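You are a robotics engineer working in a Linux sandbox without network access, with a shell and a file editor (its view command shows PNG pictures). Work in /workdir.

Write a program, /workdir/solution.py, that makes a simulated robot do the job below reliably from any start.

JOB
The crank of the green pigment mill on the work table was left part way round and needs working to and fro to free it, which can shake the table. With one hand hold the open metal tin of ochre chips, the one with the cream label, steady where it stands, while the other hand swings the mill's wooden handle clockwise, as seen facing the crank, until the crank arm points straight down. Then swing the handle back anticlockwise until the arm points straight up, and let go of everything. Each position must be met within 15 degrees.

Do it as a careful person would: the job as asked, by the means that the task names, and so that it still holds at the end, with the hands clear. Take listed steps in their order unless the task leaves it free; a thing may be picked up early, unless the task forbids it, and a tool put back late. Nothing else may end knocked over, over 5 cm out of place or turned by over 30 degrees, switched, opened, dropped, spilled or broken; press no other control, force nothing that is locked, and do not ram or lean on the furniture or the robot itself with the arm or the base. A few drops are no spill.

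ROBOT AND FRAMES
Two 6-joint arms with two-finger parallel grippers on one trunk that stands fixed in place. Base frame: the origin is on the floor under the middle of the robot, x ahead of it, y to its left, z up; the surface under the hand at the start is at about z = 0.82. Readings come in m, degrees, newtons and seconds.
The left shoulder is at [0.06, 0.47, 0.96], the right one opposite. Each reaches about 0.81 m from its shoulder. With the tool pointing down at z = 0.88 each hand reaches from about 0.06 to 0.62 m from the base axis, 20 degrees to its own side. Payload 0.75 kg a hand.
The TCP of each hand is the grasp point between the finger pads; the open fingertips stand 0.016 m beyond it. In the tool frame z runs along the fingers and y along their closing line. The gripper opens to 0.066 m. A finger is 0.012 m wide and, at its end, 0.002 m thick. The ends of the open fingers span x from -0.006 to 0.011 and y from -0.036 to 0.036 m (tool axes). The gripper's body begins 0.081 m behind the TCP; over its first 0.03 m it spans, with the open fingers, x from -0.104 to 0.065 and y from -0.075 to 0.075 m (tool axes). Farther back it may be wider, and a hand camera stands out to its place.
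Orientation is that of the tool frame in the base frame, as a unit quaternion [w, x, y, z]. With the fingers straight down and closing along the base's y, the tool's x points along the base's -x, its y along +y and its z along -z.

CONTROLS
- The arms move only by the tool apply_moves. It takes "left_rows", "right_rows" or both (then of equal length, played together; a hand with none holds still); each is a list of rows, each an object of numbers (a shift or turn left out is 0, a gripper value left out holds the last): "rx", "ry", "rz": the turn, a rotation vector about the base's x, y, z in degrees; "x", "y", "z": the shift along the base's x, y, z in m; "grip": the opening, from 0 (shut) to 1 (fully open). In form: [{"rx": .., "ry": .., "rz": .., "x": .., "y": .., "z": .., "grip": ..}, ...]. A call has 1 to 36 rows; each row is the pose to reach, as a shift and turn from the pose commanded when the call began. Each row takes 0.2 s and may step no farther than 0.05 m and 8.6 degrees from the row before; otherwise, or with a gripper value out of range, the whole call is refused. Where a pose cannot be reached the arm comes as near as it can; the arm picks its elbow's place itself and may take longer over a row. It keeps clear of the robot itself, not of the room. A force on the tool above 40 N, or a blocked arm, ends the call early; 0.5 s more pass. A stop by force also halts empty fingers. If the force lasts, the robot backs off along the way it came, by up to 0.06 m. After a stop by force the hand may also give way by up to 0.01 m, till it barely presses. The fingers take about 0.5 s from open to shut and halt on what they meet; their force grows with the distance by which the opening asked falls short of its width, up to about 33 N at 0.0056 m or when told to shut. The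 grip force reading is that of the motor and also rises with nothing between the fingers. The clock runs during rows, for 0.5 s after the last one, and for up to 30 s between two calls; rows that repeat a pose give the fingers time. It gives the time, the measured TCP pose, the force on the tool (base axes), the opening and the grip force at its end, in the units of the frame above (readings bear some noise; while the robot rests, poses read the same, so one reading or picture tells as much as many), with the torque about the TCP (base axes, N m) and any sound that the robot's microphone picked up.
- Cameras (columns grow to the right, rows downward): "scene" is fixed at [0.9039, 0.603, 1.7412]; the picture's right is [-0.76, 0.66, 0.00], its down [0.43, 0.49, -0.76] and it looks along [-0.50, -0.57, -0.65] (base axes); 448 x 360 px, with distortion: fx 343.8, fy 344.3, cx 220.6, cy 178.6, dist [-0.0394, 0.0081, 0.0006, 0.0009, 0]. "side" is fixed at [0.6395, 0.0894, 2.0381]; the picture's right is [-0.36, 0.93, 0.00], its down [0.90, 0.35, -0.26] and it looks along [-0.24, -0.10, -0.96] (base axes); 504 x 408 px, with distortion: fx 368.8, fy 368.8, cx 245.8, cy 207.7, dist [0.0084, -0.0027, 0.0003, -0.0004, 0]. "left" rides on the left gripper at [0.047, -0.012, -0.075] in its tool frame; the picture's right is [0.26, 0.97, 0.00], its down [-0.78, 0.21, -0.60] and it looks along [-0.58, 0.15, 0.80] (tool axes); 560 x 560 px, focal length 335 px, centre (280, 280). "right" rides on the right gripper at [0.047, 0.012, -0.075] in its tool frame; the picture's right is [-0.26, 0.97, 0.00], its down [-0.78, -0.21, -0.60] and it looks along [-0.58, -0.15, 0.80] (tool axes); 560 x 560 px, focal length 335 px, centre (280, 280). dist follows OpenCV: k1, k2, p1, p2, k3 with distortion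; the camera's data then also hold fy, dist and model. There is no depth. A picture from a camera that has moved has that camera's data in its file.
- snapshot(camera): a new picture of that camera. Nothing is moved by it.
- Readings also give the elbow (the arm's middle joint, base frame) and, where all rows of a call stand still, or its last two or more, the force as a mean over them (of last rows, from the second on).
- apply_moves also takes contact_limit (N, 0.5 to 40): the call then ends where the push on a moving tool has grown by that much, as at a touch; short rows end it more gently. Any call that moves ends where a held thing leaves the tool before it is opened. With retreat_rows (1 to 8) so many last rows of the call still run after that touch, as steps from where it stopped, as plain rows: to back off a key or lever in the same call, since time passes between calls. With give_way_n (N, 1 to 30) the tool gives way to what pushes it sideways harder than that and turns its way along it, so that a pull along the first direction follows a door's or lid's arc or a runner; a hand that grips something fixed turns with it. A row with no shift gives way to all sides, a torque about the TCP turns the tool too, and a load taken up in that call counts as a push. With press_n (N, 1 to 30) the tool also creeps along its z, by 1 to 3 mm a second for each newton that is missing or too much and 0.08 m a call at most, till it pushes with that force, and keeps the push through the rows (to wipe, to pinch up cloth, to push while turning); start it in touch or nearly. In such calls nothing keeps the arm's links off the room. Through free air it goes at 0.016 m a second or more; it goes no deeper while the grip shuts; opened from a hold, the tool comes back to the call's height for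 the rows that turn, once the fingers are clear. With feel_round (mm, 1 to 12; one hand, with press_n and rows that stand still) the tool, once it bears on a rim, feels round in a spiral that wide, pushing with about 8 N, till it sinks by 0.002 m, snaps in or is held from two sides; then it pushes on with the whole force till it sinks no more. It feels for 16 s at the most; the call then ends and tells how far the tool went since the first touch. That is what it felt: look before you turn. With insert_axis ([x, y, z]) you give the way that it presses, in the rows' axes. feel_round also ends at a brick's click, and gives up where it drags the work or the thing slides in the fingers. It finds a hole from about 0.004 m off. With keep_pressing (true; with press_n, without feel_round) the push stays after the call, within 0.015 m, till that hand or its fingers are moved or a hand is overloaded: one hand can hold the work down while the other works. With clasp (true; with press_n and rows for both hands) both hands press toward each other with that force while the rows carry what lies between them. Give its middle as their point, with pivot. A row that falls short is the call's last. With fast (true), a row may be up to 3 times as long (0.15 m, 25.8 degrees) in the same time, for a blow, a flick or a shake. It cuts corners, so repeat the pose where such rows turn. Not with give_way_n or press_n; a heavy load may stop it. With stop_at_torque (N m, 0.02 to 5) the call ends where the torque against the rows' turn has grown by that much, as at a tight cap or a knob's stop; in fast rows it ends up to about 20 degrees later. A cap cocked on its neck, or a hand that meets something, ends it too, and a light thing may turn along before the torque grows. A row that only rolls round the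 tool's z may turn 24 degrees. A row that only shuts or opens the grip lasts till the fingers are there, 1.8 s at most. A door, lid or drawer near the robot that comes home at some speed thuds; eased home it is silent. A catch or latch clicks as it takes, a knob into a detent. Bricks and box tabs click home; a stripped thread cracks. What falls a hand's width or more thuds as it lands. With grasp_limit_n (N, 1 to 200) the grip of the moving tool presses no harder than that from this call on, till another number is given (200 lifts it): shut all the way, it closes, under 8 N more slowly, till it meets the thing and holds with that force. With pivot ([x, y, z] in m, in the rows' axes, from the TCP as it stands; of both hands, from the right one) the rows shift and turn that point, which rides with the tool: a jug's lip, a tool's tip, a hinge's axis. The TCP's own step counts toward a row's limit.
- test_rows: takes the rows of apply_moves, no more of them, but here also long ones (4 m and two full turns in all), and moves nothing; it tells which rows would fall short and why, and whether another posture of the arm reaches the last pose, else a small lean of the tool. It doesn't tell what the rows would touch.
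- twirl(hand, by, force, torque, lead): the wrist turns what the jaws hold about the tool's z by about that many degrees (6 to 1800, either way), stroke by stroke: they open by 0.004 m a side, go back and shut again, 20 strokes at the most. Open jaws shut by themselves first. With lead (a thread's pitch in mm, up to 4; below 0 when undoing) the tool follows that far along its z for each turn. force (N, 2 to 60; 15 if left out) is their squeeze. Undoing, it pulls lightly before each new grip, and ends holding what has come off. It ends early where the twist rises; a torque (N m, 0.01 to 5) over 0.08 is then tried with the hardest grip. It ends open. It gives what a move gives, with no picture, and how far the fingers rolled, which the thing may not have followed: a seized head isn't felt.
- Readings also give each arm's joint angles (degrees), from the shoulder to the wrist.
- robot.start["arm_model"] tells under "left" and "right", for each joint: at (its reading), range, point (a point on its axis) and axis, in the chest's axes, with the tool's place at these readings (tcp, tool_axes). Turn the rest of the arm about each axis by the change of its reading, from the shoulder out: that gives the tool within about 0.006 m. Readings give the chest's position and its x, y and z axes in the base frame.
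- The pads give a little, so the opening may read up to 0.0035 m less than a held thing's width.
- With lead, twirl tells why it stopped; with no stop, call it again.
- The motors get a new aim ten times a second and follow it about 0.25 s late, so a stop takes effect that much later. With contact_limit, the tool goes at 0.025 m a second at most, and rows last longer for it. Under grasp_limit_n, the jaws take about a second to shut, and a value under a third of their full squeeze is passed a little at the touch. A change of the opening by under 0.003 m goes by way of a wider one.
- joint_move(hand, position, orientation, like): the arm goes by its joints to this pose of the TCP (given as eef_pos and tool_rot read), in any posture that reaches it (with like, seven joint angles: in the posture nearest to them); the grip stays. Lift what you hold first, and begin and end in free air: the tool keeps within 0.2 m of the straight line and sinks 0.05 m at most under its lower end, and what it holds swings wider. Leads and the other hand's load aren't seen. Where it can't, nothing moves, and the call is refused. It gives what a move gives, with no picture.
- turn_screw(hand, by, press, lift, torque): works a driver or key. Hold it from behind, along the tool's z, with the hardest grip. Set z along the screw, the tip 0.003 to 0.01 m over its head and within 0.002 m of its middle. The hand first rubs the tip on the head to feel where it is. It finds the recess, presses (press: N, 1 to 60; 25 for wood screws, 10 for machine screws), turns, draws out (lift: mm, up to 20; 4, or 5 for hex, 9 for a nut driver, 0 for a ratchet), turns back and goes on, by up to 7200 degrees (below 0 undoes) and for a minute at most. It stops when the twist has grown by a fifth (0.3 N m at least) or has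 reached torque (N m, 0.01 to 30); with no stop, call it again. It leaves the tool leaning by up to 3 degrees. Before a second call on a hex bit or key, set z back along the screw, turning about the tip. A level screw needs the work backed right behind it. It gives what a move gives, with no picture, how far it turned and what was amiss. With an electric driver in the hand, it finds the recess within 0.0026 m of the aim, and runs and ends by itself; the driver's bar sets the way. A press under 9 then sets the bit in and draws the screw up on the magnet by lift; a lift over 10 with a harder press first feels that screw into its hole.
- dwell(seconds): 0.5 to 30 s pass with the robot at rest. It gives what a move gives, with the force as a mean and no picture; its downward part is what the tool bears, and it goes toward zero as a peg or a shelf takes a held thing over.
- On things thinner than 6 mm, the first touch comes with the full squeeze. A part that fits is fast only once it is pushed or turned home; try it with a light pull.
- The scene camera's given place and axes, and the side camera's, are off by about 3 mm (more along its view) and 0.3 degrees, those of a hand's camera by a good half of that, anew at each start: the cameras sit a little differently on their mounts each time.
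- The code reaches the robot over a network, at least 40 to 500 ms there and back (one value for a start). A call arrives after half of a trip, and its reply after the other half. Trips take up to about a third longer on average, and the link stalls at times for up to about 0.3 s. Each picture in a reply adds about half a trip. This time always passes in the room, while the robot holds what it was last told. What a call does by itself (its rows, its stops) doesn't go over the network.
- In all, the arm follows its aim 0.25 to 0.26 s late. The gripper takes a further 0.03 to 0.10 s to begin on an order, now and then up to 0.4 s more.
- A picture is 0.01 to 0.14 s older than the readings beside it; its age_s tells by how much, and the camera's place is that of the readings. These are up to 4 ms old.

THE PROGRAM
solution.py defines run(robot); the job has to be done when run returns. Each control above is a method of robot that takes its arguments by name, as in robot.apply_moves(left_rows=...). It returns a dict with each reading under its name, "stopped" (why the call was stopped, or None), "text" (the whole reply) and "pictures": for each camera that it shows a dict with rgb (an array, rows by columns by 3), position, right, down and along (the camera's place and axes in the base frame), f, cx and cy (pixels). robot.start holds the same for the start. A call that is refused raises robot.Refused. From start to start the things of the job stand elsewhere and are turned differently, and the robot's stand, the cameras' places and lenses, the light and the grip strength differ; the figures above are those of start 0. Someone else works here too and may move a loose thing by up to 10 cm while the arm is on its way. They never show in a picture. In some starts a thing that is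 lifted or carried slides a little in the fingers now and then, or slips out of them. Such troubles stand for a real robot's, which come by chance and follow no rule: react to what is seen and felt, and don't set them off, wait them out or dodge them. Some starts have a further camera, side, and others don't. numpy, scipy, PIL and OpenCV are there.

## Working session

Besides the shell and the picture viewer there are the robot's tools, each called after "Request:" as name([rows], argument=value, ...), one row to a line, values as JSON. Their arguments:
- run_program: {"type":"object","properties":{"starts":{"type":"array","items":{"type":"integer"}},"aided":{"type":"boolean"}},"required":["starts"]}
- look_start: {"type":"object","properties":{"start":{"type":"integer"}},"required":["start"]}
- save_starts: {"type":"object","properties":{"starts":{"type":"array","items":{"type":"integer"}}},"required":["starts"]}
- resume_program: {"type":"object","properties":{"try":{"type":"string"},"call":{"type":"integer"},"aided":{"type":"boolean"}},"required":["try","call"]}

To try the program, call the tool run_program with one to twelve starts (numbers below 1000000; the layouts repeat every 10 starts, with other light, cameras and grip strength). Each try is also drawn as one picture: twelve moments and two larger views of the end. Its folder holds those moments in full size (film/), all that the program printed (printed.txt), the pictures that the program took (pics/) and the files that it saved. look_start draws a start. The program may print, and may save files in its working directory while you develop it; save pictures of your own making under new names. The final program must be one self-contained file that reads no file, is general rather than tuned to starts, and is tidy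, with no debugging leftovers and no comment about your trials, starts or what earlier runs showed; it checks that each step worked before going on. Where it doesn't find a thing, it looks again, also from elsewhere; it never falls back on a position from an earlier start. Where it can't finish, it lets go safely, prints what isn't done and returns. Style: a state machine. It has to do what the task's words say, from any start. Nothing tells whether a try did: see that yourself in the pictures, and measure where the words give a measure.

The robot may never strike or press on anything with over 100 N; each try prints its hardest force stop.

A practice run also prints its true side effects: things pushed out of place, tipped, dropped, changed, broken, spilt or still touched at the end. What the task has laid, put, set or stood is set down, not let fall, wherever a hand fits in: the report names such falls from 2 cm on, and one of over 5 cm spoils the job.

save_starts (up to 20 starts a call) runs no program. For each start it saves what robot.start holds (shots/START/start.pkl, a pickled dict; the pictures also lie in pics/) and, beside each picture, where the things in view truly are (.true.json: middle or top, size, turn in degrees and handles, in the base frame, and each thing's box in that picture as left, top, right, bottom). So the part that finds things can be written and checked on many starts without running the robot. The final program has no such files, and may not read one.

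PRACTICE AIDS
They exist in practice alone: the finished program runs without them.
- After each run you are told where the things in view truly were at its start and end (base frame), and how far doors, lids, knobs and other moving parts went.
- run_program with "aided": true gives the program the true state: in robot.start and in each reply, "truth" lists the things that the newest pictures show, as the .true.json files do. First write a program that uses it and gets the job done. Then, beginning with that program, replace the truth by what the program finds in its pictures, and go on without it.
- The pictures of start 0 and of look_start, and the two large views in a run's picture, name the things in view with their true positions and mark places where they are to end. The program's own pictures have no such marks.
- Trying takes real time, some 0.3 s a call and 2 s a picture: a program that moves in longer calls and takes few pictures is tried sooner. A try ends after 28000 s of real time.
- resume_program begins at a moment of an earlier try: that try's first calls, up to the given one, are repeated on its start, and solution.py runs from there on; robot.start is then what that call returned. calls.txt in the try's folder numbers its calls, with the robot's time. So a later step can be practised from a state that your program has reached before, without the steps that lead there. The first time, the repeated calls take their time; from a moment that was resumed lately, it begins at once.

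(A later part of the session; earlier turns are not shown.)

```bash
cd /workdir; cat dev/p2_job.py
```

```text
# ----------------------------------------------------------------------------- motion

class Setback(Exception):
    """A step did not work out."""


class Hand:
    """One arm with its gripper and camera. All poses are as the readings give them."""

    MAX_ROWS = 36
    FRICTION_N = 20
    YIELD_PER_N = 0.0002
    LEAST_SPARE_REACH = 0.028
    LEAST_WRIST_BEND = 9

    def __init__(self, robot, side, readings, view_type):
        self.robot, self.side, self.readings, self.view_type = robot, side, readings, view_type
        model = robot.start["arm_model"][side]
        shoulder, elbow, wrist = np.array(model["point"])[[1, 3, 5]]
        self.shoulder = readings["chest position"] + shoulder @ np.array(readings["chest axes"])
        self.arm_length = np.linalg.norm(elbow - shoulder) + np.linalg.norm(wrist - elbow)
        self.hand_length = np.linalg.norm(model["tcp"] - wrist)

    @property
    def position(self):
        return np.array(self.readings[f"{self.side}_eef_pos"])

    @property
    def rotation(self):
        return Rotation.from_quat(np.roll(self.readings[f"{self.side}_tool_rot"], -1)).as_matrix()

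    @property
    def opening(self):
        return self.readings[f"{self.side}_opening"]

    def relief(self):
        """The shift that eases whatever force the joints' friction does not explain."""
        force = np.array(self.readings[f"{self.side}_wrist_force"])
        return self.YIELD_PER_N * force * (1 - self.FRICTION_N / max(np.linalg.norm(force), self.FRICTION_N))

    def is_at_ease(self, position, rotation):
        """Whether neither the elbow nor the wrist is nearly straight at that pose."""
        reach = position - self.hand_length * rotation[:, 2] - self.shoulder
        sideways = np.cross(Z, reach) / np.linalg.norm(reach[:2])
        return (self.arm_length - np.linalg.norm(reach) > self.LEAST_SPARE_REACH
                and abs(rotation[:, 2] @ sideways) > np.sin(np.radians(self.LEAST_WRIST_BEND)))

    def look(self):
        reply = self.robot.snapshot(camera=self.side)
        return self.view_type(reply["pictures"][self.side], self.position, self.rotation, self.opening)

    def send(self, rows):
        reply = self.robot.apply_moves(**{f"{self.side}_rows": rows})
        self.readings.update(reply)
        if reply["stopped"]:
            raise Setback(f"the {self.side} hand was stopped: {reply['stopped']}")

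    def play(self, moves):
        """Go through shifts and turns, six numbers each, from the pose last commanded."""
        self.send([dict(zip(("x", "y", "z", "rx", "ry", "rz"), map(float, move))) for move in moves])

    def go(self, position, rotation=None, pace=0.03):
        """Go in a straight line, at most pace metres a row."""
        swing = np.zeros(3) if rotation is None else turn_vector(rotation @ self.rotation.T)
        shift = position - self.position
        rows = int(max(np.linalg.norm(shift) / pace, np.linalg.norm(swing) / 7)) + 1
        calls = -(-rows // self.MAX_ROWS)
        shares = np.linspace(0, 1 / calls, -(-rows // calls) + 1)[1:]
        for _ in range(calls):
            self.play(np.outer(shares, np.r_[shift, swing]))

    def grip(self, *openings):
        self.send([{"grip": float(opening)} for opening in openings])


def hand_axes(dip):
    """The fingers point ahead, dipped below the level by that angle, and close along y."""
    return turn((90 + dip) * Y)


Grasp = namedtuple("Grasp", "slant depth lead")
GRIP_RADIUS = CRANK_RADIUS - 0.003


def in_mill_frame(grasp, angle):
    """The hand's pose on the handle at that crank angle.

    The handle doesn't spin on its arm, so the hand rolls with the crank. It slants
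    toward the shaft's line and its roll leads the crank's, both of which keep the
    wide body of the gripper clear of what lies on the table.
    """
    position = turn(angle * X) @ [grasp.depth, 0, GRIP_RADIUS]
    return position, turn((angle + grasp.lead - DOWN) * X) @ hand_axes(grasp.slant)


def way_off(angle):
    """From the handle to the free place in front of it; from low down it also rises."""
    return turn(angle * X) @ [-0.068, 0, 0.035 * min(0, np.cos(np.radians(angle)))]


def way_back(angle):
    """From the handle to where the whole mill is in view, well above the table."""
    return np.array([-0.1, 0, np.interp(angle, (45, 90), (0, 0.04))])


def at_mill(mill, grasp, angle, offset=0.0):
    """The hand's pose on the handle, or offset from it, for a mill seen at that pose."""
    position, rotation = in_mill_frame(grasp, angle)
    axes = turn(mill[3:6])
    return mill[:3] + axes @ (position + offset), axes @ rotation


class Arc:
    """The poses that the hand must read while it truly follows the handle.

    The readings' error changes as the wrist rolls. Sightings of the mill at several
    rolls give that change, and the sighting at the handle itself anchors it.
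    """

    def __init__(self, grasp, sightings, anchor):
        self.grasp = grasp
        self.weights = np.linalg.lstsq([self.terms(angle) for angle, _ in sightings],
                                       [offset for _, offset in sightings], rcond=None)[0]
        angle, offset = anchor
        self.weights[0] += offset - self.terms(angle) @ self.weights

    @staticmethod
    def sighting(angle, mill, hand_position):
        """What a pose in the mill's frame lacks to be the reading, at that roll."""
        truly = turn(mill[3:6]).T @ (hand_position - mill[:3])
        return angle, np.r_[hand_position - truly, mill[3:6]]

    @staticmethod
    def terms(angle):
        return np.array([1, np.cos(np.radians(angle)), np.sin(np.radians(angle))])

    def pose(self, angle):
        offset = self.terms(angle) @ self.weights
        position, rotation = in_mill_frame(self.grasp, angle)
        return position + offset[:3], turn(offset[3:]) @ rotation

    def angle_at(self, position):
        return min(np.arange(UP - 30, DOWN + 30, 0.5), key=lambda a: np.linalg.norm(self.pose(a)[0] - position))


# -------------------------------------------------------------------------------- job

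STRETCH = 24
MOST_LAG = 42
SWING_TOLERANCE = 3
FINAL_TOLERANCE = 9
GRASPS = [Grasp(25, -0.09, 18), Grasp(21, -0.097, 18), Grasp(27, -0.09, 0), Grasp(17, -0.1, 18)]
REVERSAL_SAG = 0.012
HANDLE_OPENINGS = (0.015, 0.028)

TIN_GRIP_OPENING = 0.62
PAD_OFFSET = 0.003
HOVER_HEIGHT = 0.05
PINCH_HEIGHT = -0.012
PINCH_RADIUS = TIN_RADIUS - 0.0025
TIN_LOOKOUTS = [(0.28, 0.27), (0.4, 0.22), (0.4, 0.45), (0.26, 0.1), (0.26, 0.5), (0.4, 0.1), (0.35, 0.65)]

MAX_VISITS = 5


class Job:
    """The state machine. Each state is a method that returns the next state, or None."""

    def __init__(self, robot):
        self.robot = robot
        readings = dict(robot.start)
        self.left = Hand(robot, "left", readings, TinView)
        self.right = Hand(robot, "right", readings, MillView)
        self.tin = None
        self.mill = None
        self.grasp = GRASPS[0]
        self.sightings = []
        self.arc = None
        self.aim = None
        self.at_tin = False
        self.at_handle = False
        self.went_down = False
        self.came_up = False
        self.kept_tin = True

    def run(self):
        after_setback = {
            self.find_mill: self.find_mill,
            self.choose_grasp: self.find_mill,
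            self.survey_swing: self.find_mill,
            self.find_tin: self.find_tin,
            self.hover_over_tin: self.find_tin,
            self.pinch_tin: self.find_tin,
            self.line_up_with_handle: self.survey_swing,
            self.grip_handle: self.inspect_crank,
            self.swing_down: self.inspect_crank,
            self.swing_up: self.inspect_crank,
            self.inspect_crank: self.inspect_crank,
        }
        visits = Counter()
        state = self.find_mill
        while state is not None:
            visits[state] += 1
            if visits[state] > MAX_VISITS:
                print(f"Giving up at {state.__name__}.")
                state = self.finish
            try:
                state = state()
            except (Setback, self.robot.Refused) as setback:
                print(f"{state.__name__}: {setback}")
                state = after_setback.get(state)

    # States

    def find_mill(self):
        self.leave_handle()
        ahead = self.robot.start["right_eef_pos"][1]
        for aside in (0, 0.07, -0.07, 0.18, -0.18):
            self.right.go(np.array([0.45, ahead + aside, TABLE_Z + 0.3]), hand_axes(45))
            view = self.right.look()
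            pivots = box(np.arange(0.66, 0.95, 0.04), ahead + aside + np.array([-0.09, 0, 0.09]),
                         [TABLE_Z + PIVOT_HEIGHT])
            fit = search_mill(view, [np.r_[pivot, roll * X] for pivot in pivots for roll in (-4, 0, 4)])
            if is_mill(view, fit, with_crank=True):
                self.mill = fit.pose
                return self.choose_grasp
        raise Setback("the mill is not in sight")

    def choose_grasp(self):
        """From close by, take the first grasp that the arm can keep all through the swing."""
        if not self.look_from_front(DOWN):
            raise Setback("the mill is not where it seemed to be")
        self.grasp = next(filter(self.is_workable, GRASPS), GRASPS[-1])
        return self.survey_swing

    def survey_swing(self):
        """Go through the swing in free air, to learn how the readings err along it."""
        self.leave_handle()
        self.sightings = []
        for angle in np.linspace(DOWN, UP, 5):
            if self.look_from_front(angle):
                self.sightings.append(Arc.sighting(angle, self.mill, self.right.position))
        if len(self.sightings) < 4:
            raise Setback("lost sight of the mill")
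        return self.line_up_with_handle if self.holds_tin() else self.find_tin

    def find_tin(self):
        self.leave_handle()
        self.leave_tin()
        self.tin = None
        for x, y in TIN_LOOKOUTS:
            self.left.go(np.array([x, y, TABLE_Z + 0.34]), hand_axes(90))
            if self.see_tin():
                return self.hover_over_tin
        raise Setback("the tin is not in sight")

    def hover_over_tin(self):
        self.left.go(*self.at_tin_wall(0.11))
        self.left.grip(TIN_GRIP_OPENING)
        for _ in range(7):
            if not self.see_tin():
                raise Setback("the tin is no longer where it was")
            if self.near_tin_wall(HOVER_HEIGHT, (0.007, 0.006, 0.012)):
                return self.pinch_tin
            self.left.go(*self.at_tin_wall(HOVER_HEIGHT), pace=0.02)
        raise Setback("the hand does not settle over the tin")

    def pinch_tin(self):
        """The tin is wider than the gripper opens, so one finger goes inside its wall."""
        self.at_tin = True
        for _ in range(6):
            self.left.go(*self.at_tin_wall(PINCH_HEIGHT), pace=0.012)
            if not (self.see_tin() and self.near_tin_wall(PINCH_HEIGHT, (0.018, 0.014, 0.04))):
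                raise Setback("the tin's wall is not between the fingers")
            if self.near_tin_wall(PINCH_HEIGHT, (0.003, 0.002, 0.006)):
                break
        self.left.grip(0.45, 0.3, 0.2, 0.12, 0.06, 0, 0)
        if not self.holds_tin():
            raise Setback("the fingers missed the tin's wall")
        return self.line_up_with_handle

    def line_up_with_handle(self):
        if not UP - 15 < self.mill[6] < DOWN + 15:
            raise Setback("the crank stands outside the wrist's range")
        seen = self.look_from_front(self.mill[6], with_crank=True)
        for _ in range(7):
            if not seen:
                raise Setback("lost sight of the handle")
            position, rotation = at_mill(self.mill, self.grasp, self.mill[6], way_off(self.mill[6]))
            if not self.correction(position, (0.01, 0.006, 0.007)).any():
                return self.grip_handle if self.holds_tin() else self.find_tin
            self.right.go(position, rotation, pace=0.02)
            seen = self.see_mill(with_crank=True)
        raise Setback("the hand does not settle in front of the handle")

    def grip_handle(self):
        self.at_handle = True
        position, rotation = at_mill(self.mill, self.grasp, self.mill[6])
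        shift = position - self.right.position
        for _ in range(4):
            self.right.go(self.right.position + shift, rotation, pace=0.012)
            if not self.see_mill():
                raise Setback("the handle is not between the fingers")
            position, rotation = at_mill(self.mill, self.grasp, self.mill[6])
            shift = self.correction(position, (0.007, 0.004, 0.005))
            if not shift.any():
                break
        self.aim = self.mill[6]
        self.arc = Arc(self.grasp, self.sightings, Arc.sighting(self.aim, self.mill, self.right.position))
        self.right.grip(0.7, 0.5, 0.35, 0, 0)
        self.check_handle_grip()
        return self.swing_up if self.went_down else self.swing_down

    def swing_down(self):
        self.swing(DOWN)
        self.went_down = True
        if self.holds_tin():
            return self.swing_up
        self.kept_tin = False
        return self.find_tin

    def swing_up(self):
        self.swing(UP)
        self.kept_tin = self.kept_tin and self.holds_tin()
        return self.inspect_crank

    def inspect_crank(self):
        """Let go of the handle and see where the crank has come to rest."""
        self.leave_handle()
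        if not self.look_from_front(self.mill[6], with_crank=True):
            raise Setback("the crank is not in sight")
        self.came_up = self.went_down and abs(self.mill[6] - UP) < FINAL_TOLERANCE
        return self.finish if self.came_up else self.line_up_with_handle

    def finish(self):
        for step in (self.leave_handle, self.leave_tin, self.withdraw):
            for _ in range(3):
                try:
                    step()
                    break
                except (Setback, self.robot.Refused) as setback:
                    print(f"{step.__name__}: {setback}")
        checks = {
            "swinging the crank down": self.went_down,
            "swinging the crank back up": self.came_up,
            "holding the tin through both swings": self.kept_tin and self.came_up,
            "letting go": not (self.at_handle or self.at_tin),
        }
        undone = [what for what, done in checks.items() if not done]
        print("Not done: " + "; ".join(undone) + "." if undone else "Done.")

    # The tin

    def see_tin(self):
        fit = search_tin(self.left.look(), self.tin)
        if fit is not None:
            self.tin = fit.pose
        return fit is not None

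    def at_tin_wall(self, height):
        """The pose astride the tin's wall, with the fingers closing across the line of reach."""
        dx, dy, _ = self.tin[:3] - self.left.shoulder
        axes = turn(self.tin[3:6]) @ turn(np.degrees(np.arctan2(dy, dx)) * Z)
        return self.tin[:3] + axes @ [PAD_OFFSET, -PINCH_RADIUS, height], axes @ hand_axes(90)

    def near_tin_wall(self, height, limits):
        """Whether the hand is that near its pose at the wall, along each of the tool's axes."""
        miss = (self.at_tin_wall(height)[0] - self.left.position) @ self.left.rotation
        return (abs(miss) < limits).all()

    def holds_tin(self):
        return (self.at_tin and self.left.opening < 0.008 and (self.see_tin() or self.see_tin())
                and self.near_tin_wall(PINCH_HEIGHT, (0.014, 0.009, 0.015)))

    def leave_tin(self):
        if self.at_tin:
            self.left.grip(TIN_GRIP_OPENING, TIN_GRIP_OPENING)
            if self.left.opening < 0.025:
                raise Setback("the left fingers did not open")
            self.left.go(self.left.position + 0.09 * Z, pace=0.015)
            self.at_tin = False

    # The crank

    def see_mill(self, with_crank=False):
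        view = self.right.look()
        fit = track_mill(view, self.mill, with_crank)
        seen = is_mill(view, fit, with_crank)
        if seen:
            self.mill = fit.pose
        return seen

    def look_from_front(self, angle, with_crank=False):
        """Look at the mill, rolled as for that crank angle; if need be, also from either side."""
        for aside in (0, 0.025, -0.025):
            self.right.go(*at_mill(self.mill, self.grasp, angle, way_back(angle) + aside * Y))
            if self.see_mill(with_crank):
                return True
        return False

    def is_workable(self, grasp):
        poses = (in_mill_frame(grasp, angle) for angle in np.linspace(UP, DOWN, 7))
        return all(self.right.is_at_ease(self.mill[:3] + position, rotation) for position, rotation in poses)

    def correction(self, position, limits):
        """The right hand's way there: along the handle, across the crank arm and along it.

        Parts within their limits are left out, since needless small moves upset the soft joints.
        """
        axes = turn(self.mill[3:6]) @ turn(self.mill[6] * X)
        miss = (position - self.right.position) @ axes
        return axes @ np.where(abs(miss) < limits, 0, miss)

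    def check_handle_grip(self):
        if not HANDLE_OPENINGS[0] < self.right.opening < HANDLE_OPENINGS[1]:
            raise Setback("the fingers do not hold the handle")

    def swing(self, goal):
        """Follow the arc in short stretches, till the hand reads that the crank is there."""
        stops = 0
        for _ in range(18):
            self.check_handle_grip()
            angle = self.mill[6] = self.arc.angle_at(self.right.position)
            left_over = goal - angle
            if abs(left_over) <= SWING_TOLERANCE:
                return
            if abs(self.aim - angle) > MOST_LAG:
                break
            stretch = np.clip(left_over if abs(left_over) < 15 else 0.7 * left_over, -STRETCH, STRETCH)
            try:
                self.follow_arc(stretch)
            except Setback:
                # Friction in the stretched arm can trip the force stop; a jam keeps tripping it.
                stops += 1
                self.aim = self.mill[6] = self.arc.angle_at(self.right.position)
                if stops > 2:
                    raise
        raise Setback("the crank does not follow")

    def follow_arc(self, stretch):
        origin, origin_rotation = self.arc.pose(self.aim)
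        moves = []
        for share in np.linspace(0, 1, int(abs(stretch) / 5) + 2)[1:]:
            position, rotation = self.arc.pose(self.aim + share * stretch)
            moves.append(np.r_[position - origin + share * self.right.relief(),
                               turn_vector(rotation @ origin_rotation.T)])
        self.right.play(moves)
        self.aim += stretch

    def leave_handle(self):
        if self.at_handle:
            self.right.grip(1, 1)
            if self.right.opening < 0.045:
                raise Setback("the right fingers did not open")
            way = turn(self.mill[3:6]) @ way_off(self.mill[6]) + REVERSAL_SAG * Z
            self.right.go(self.right.position + way, pace=0.015)
            self.at_handle = False

    def withdraw(self):
        self.right.go(self.right.position - 0.06 * X + 0.03 * Z)
        self.left.go(np.r_[self.left.position[:2], TABLE_Z + 0.26])


def run(robot):
    Job(robot).run()
```

View /workdir/runs/018_start90843/film.png

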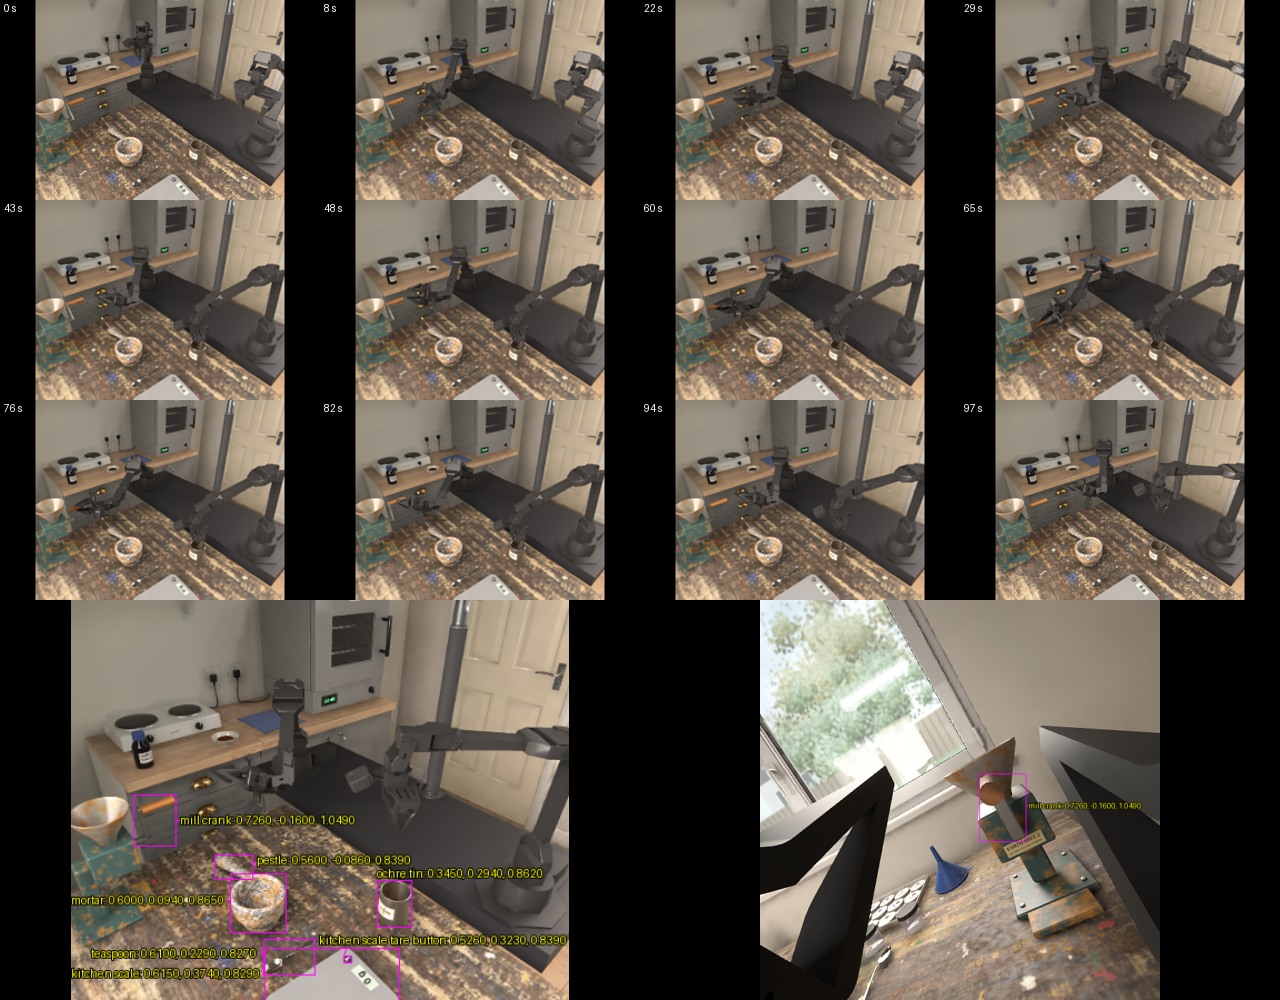

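View /workdir/runs/018_start83509/film.png

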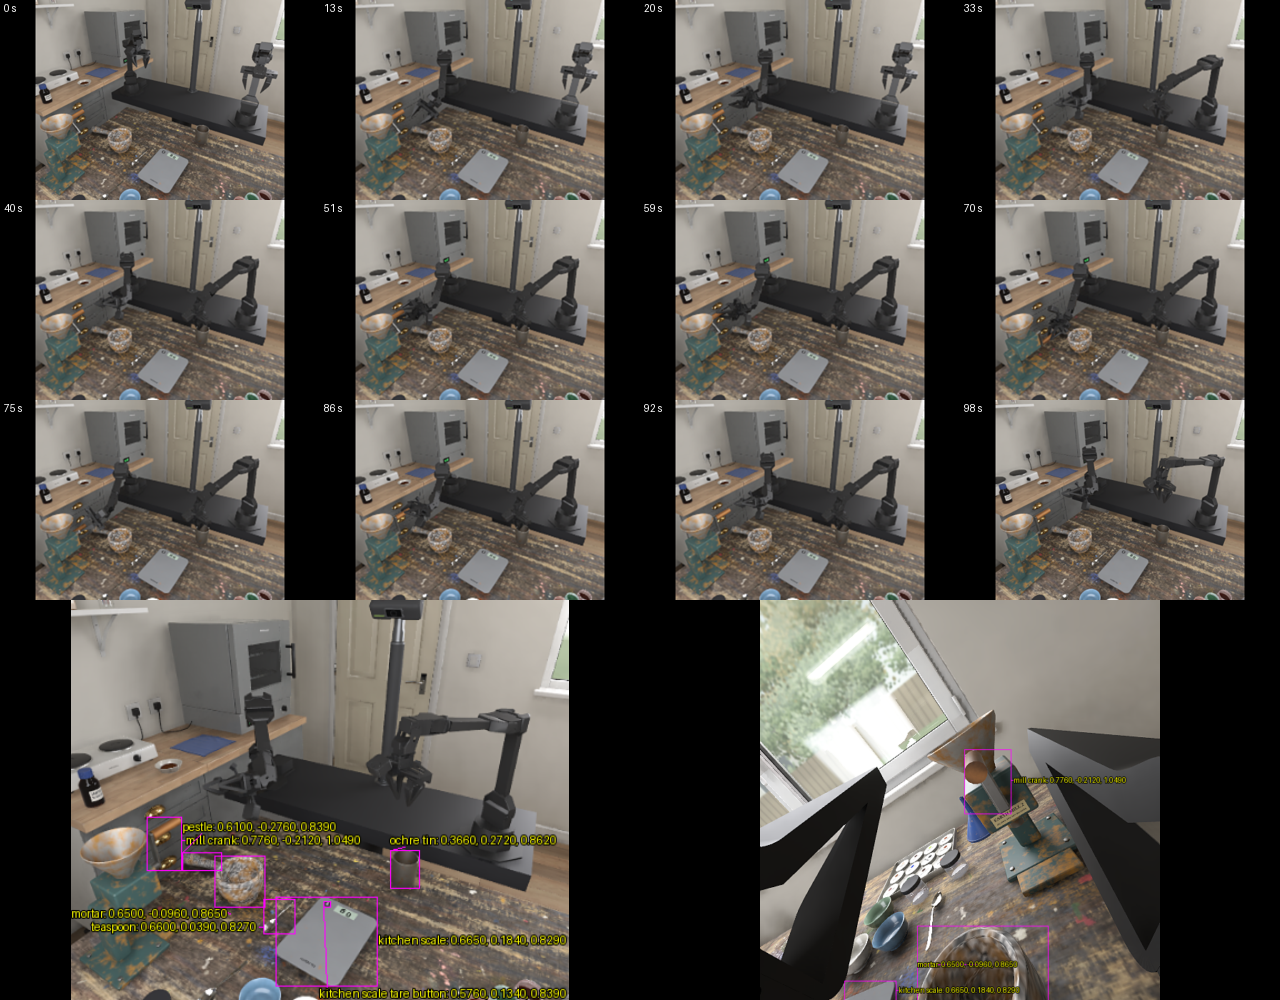

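```bash
cd /workdir; md5sum runs/018_*/solution.py | cut -c1-32 | sort | uniq -c; cat runs/018_*/printed.txt | sort | uniq -c; grep -nE "open\(|truth|pickle|imwrite|\.save|np\.load" solution.py
```

```text
     12 4beebc45263059d38f243712f6b1c48f
     12 Done.
3:The arms' readings are several degrees off the truth, so each hand finds its thing
```

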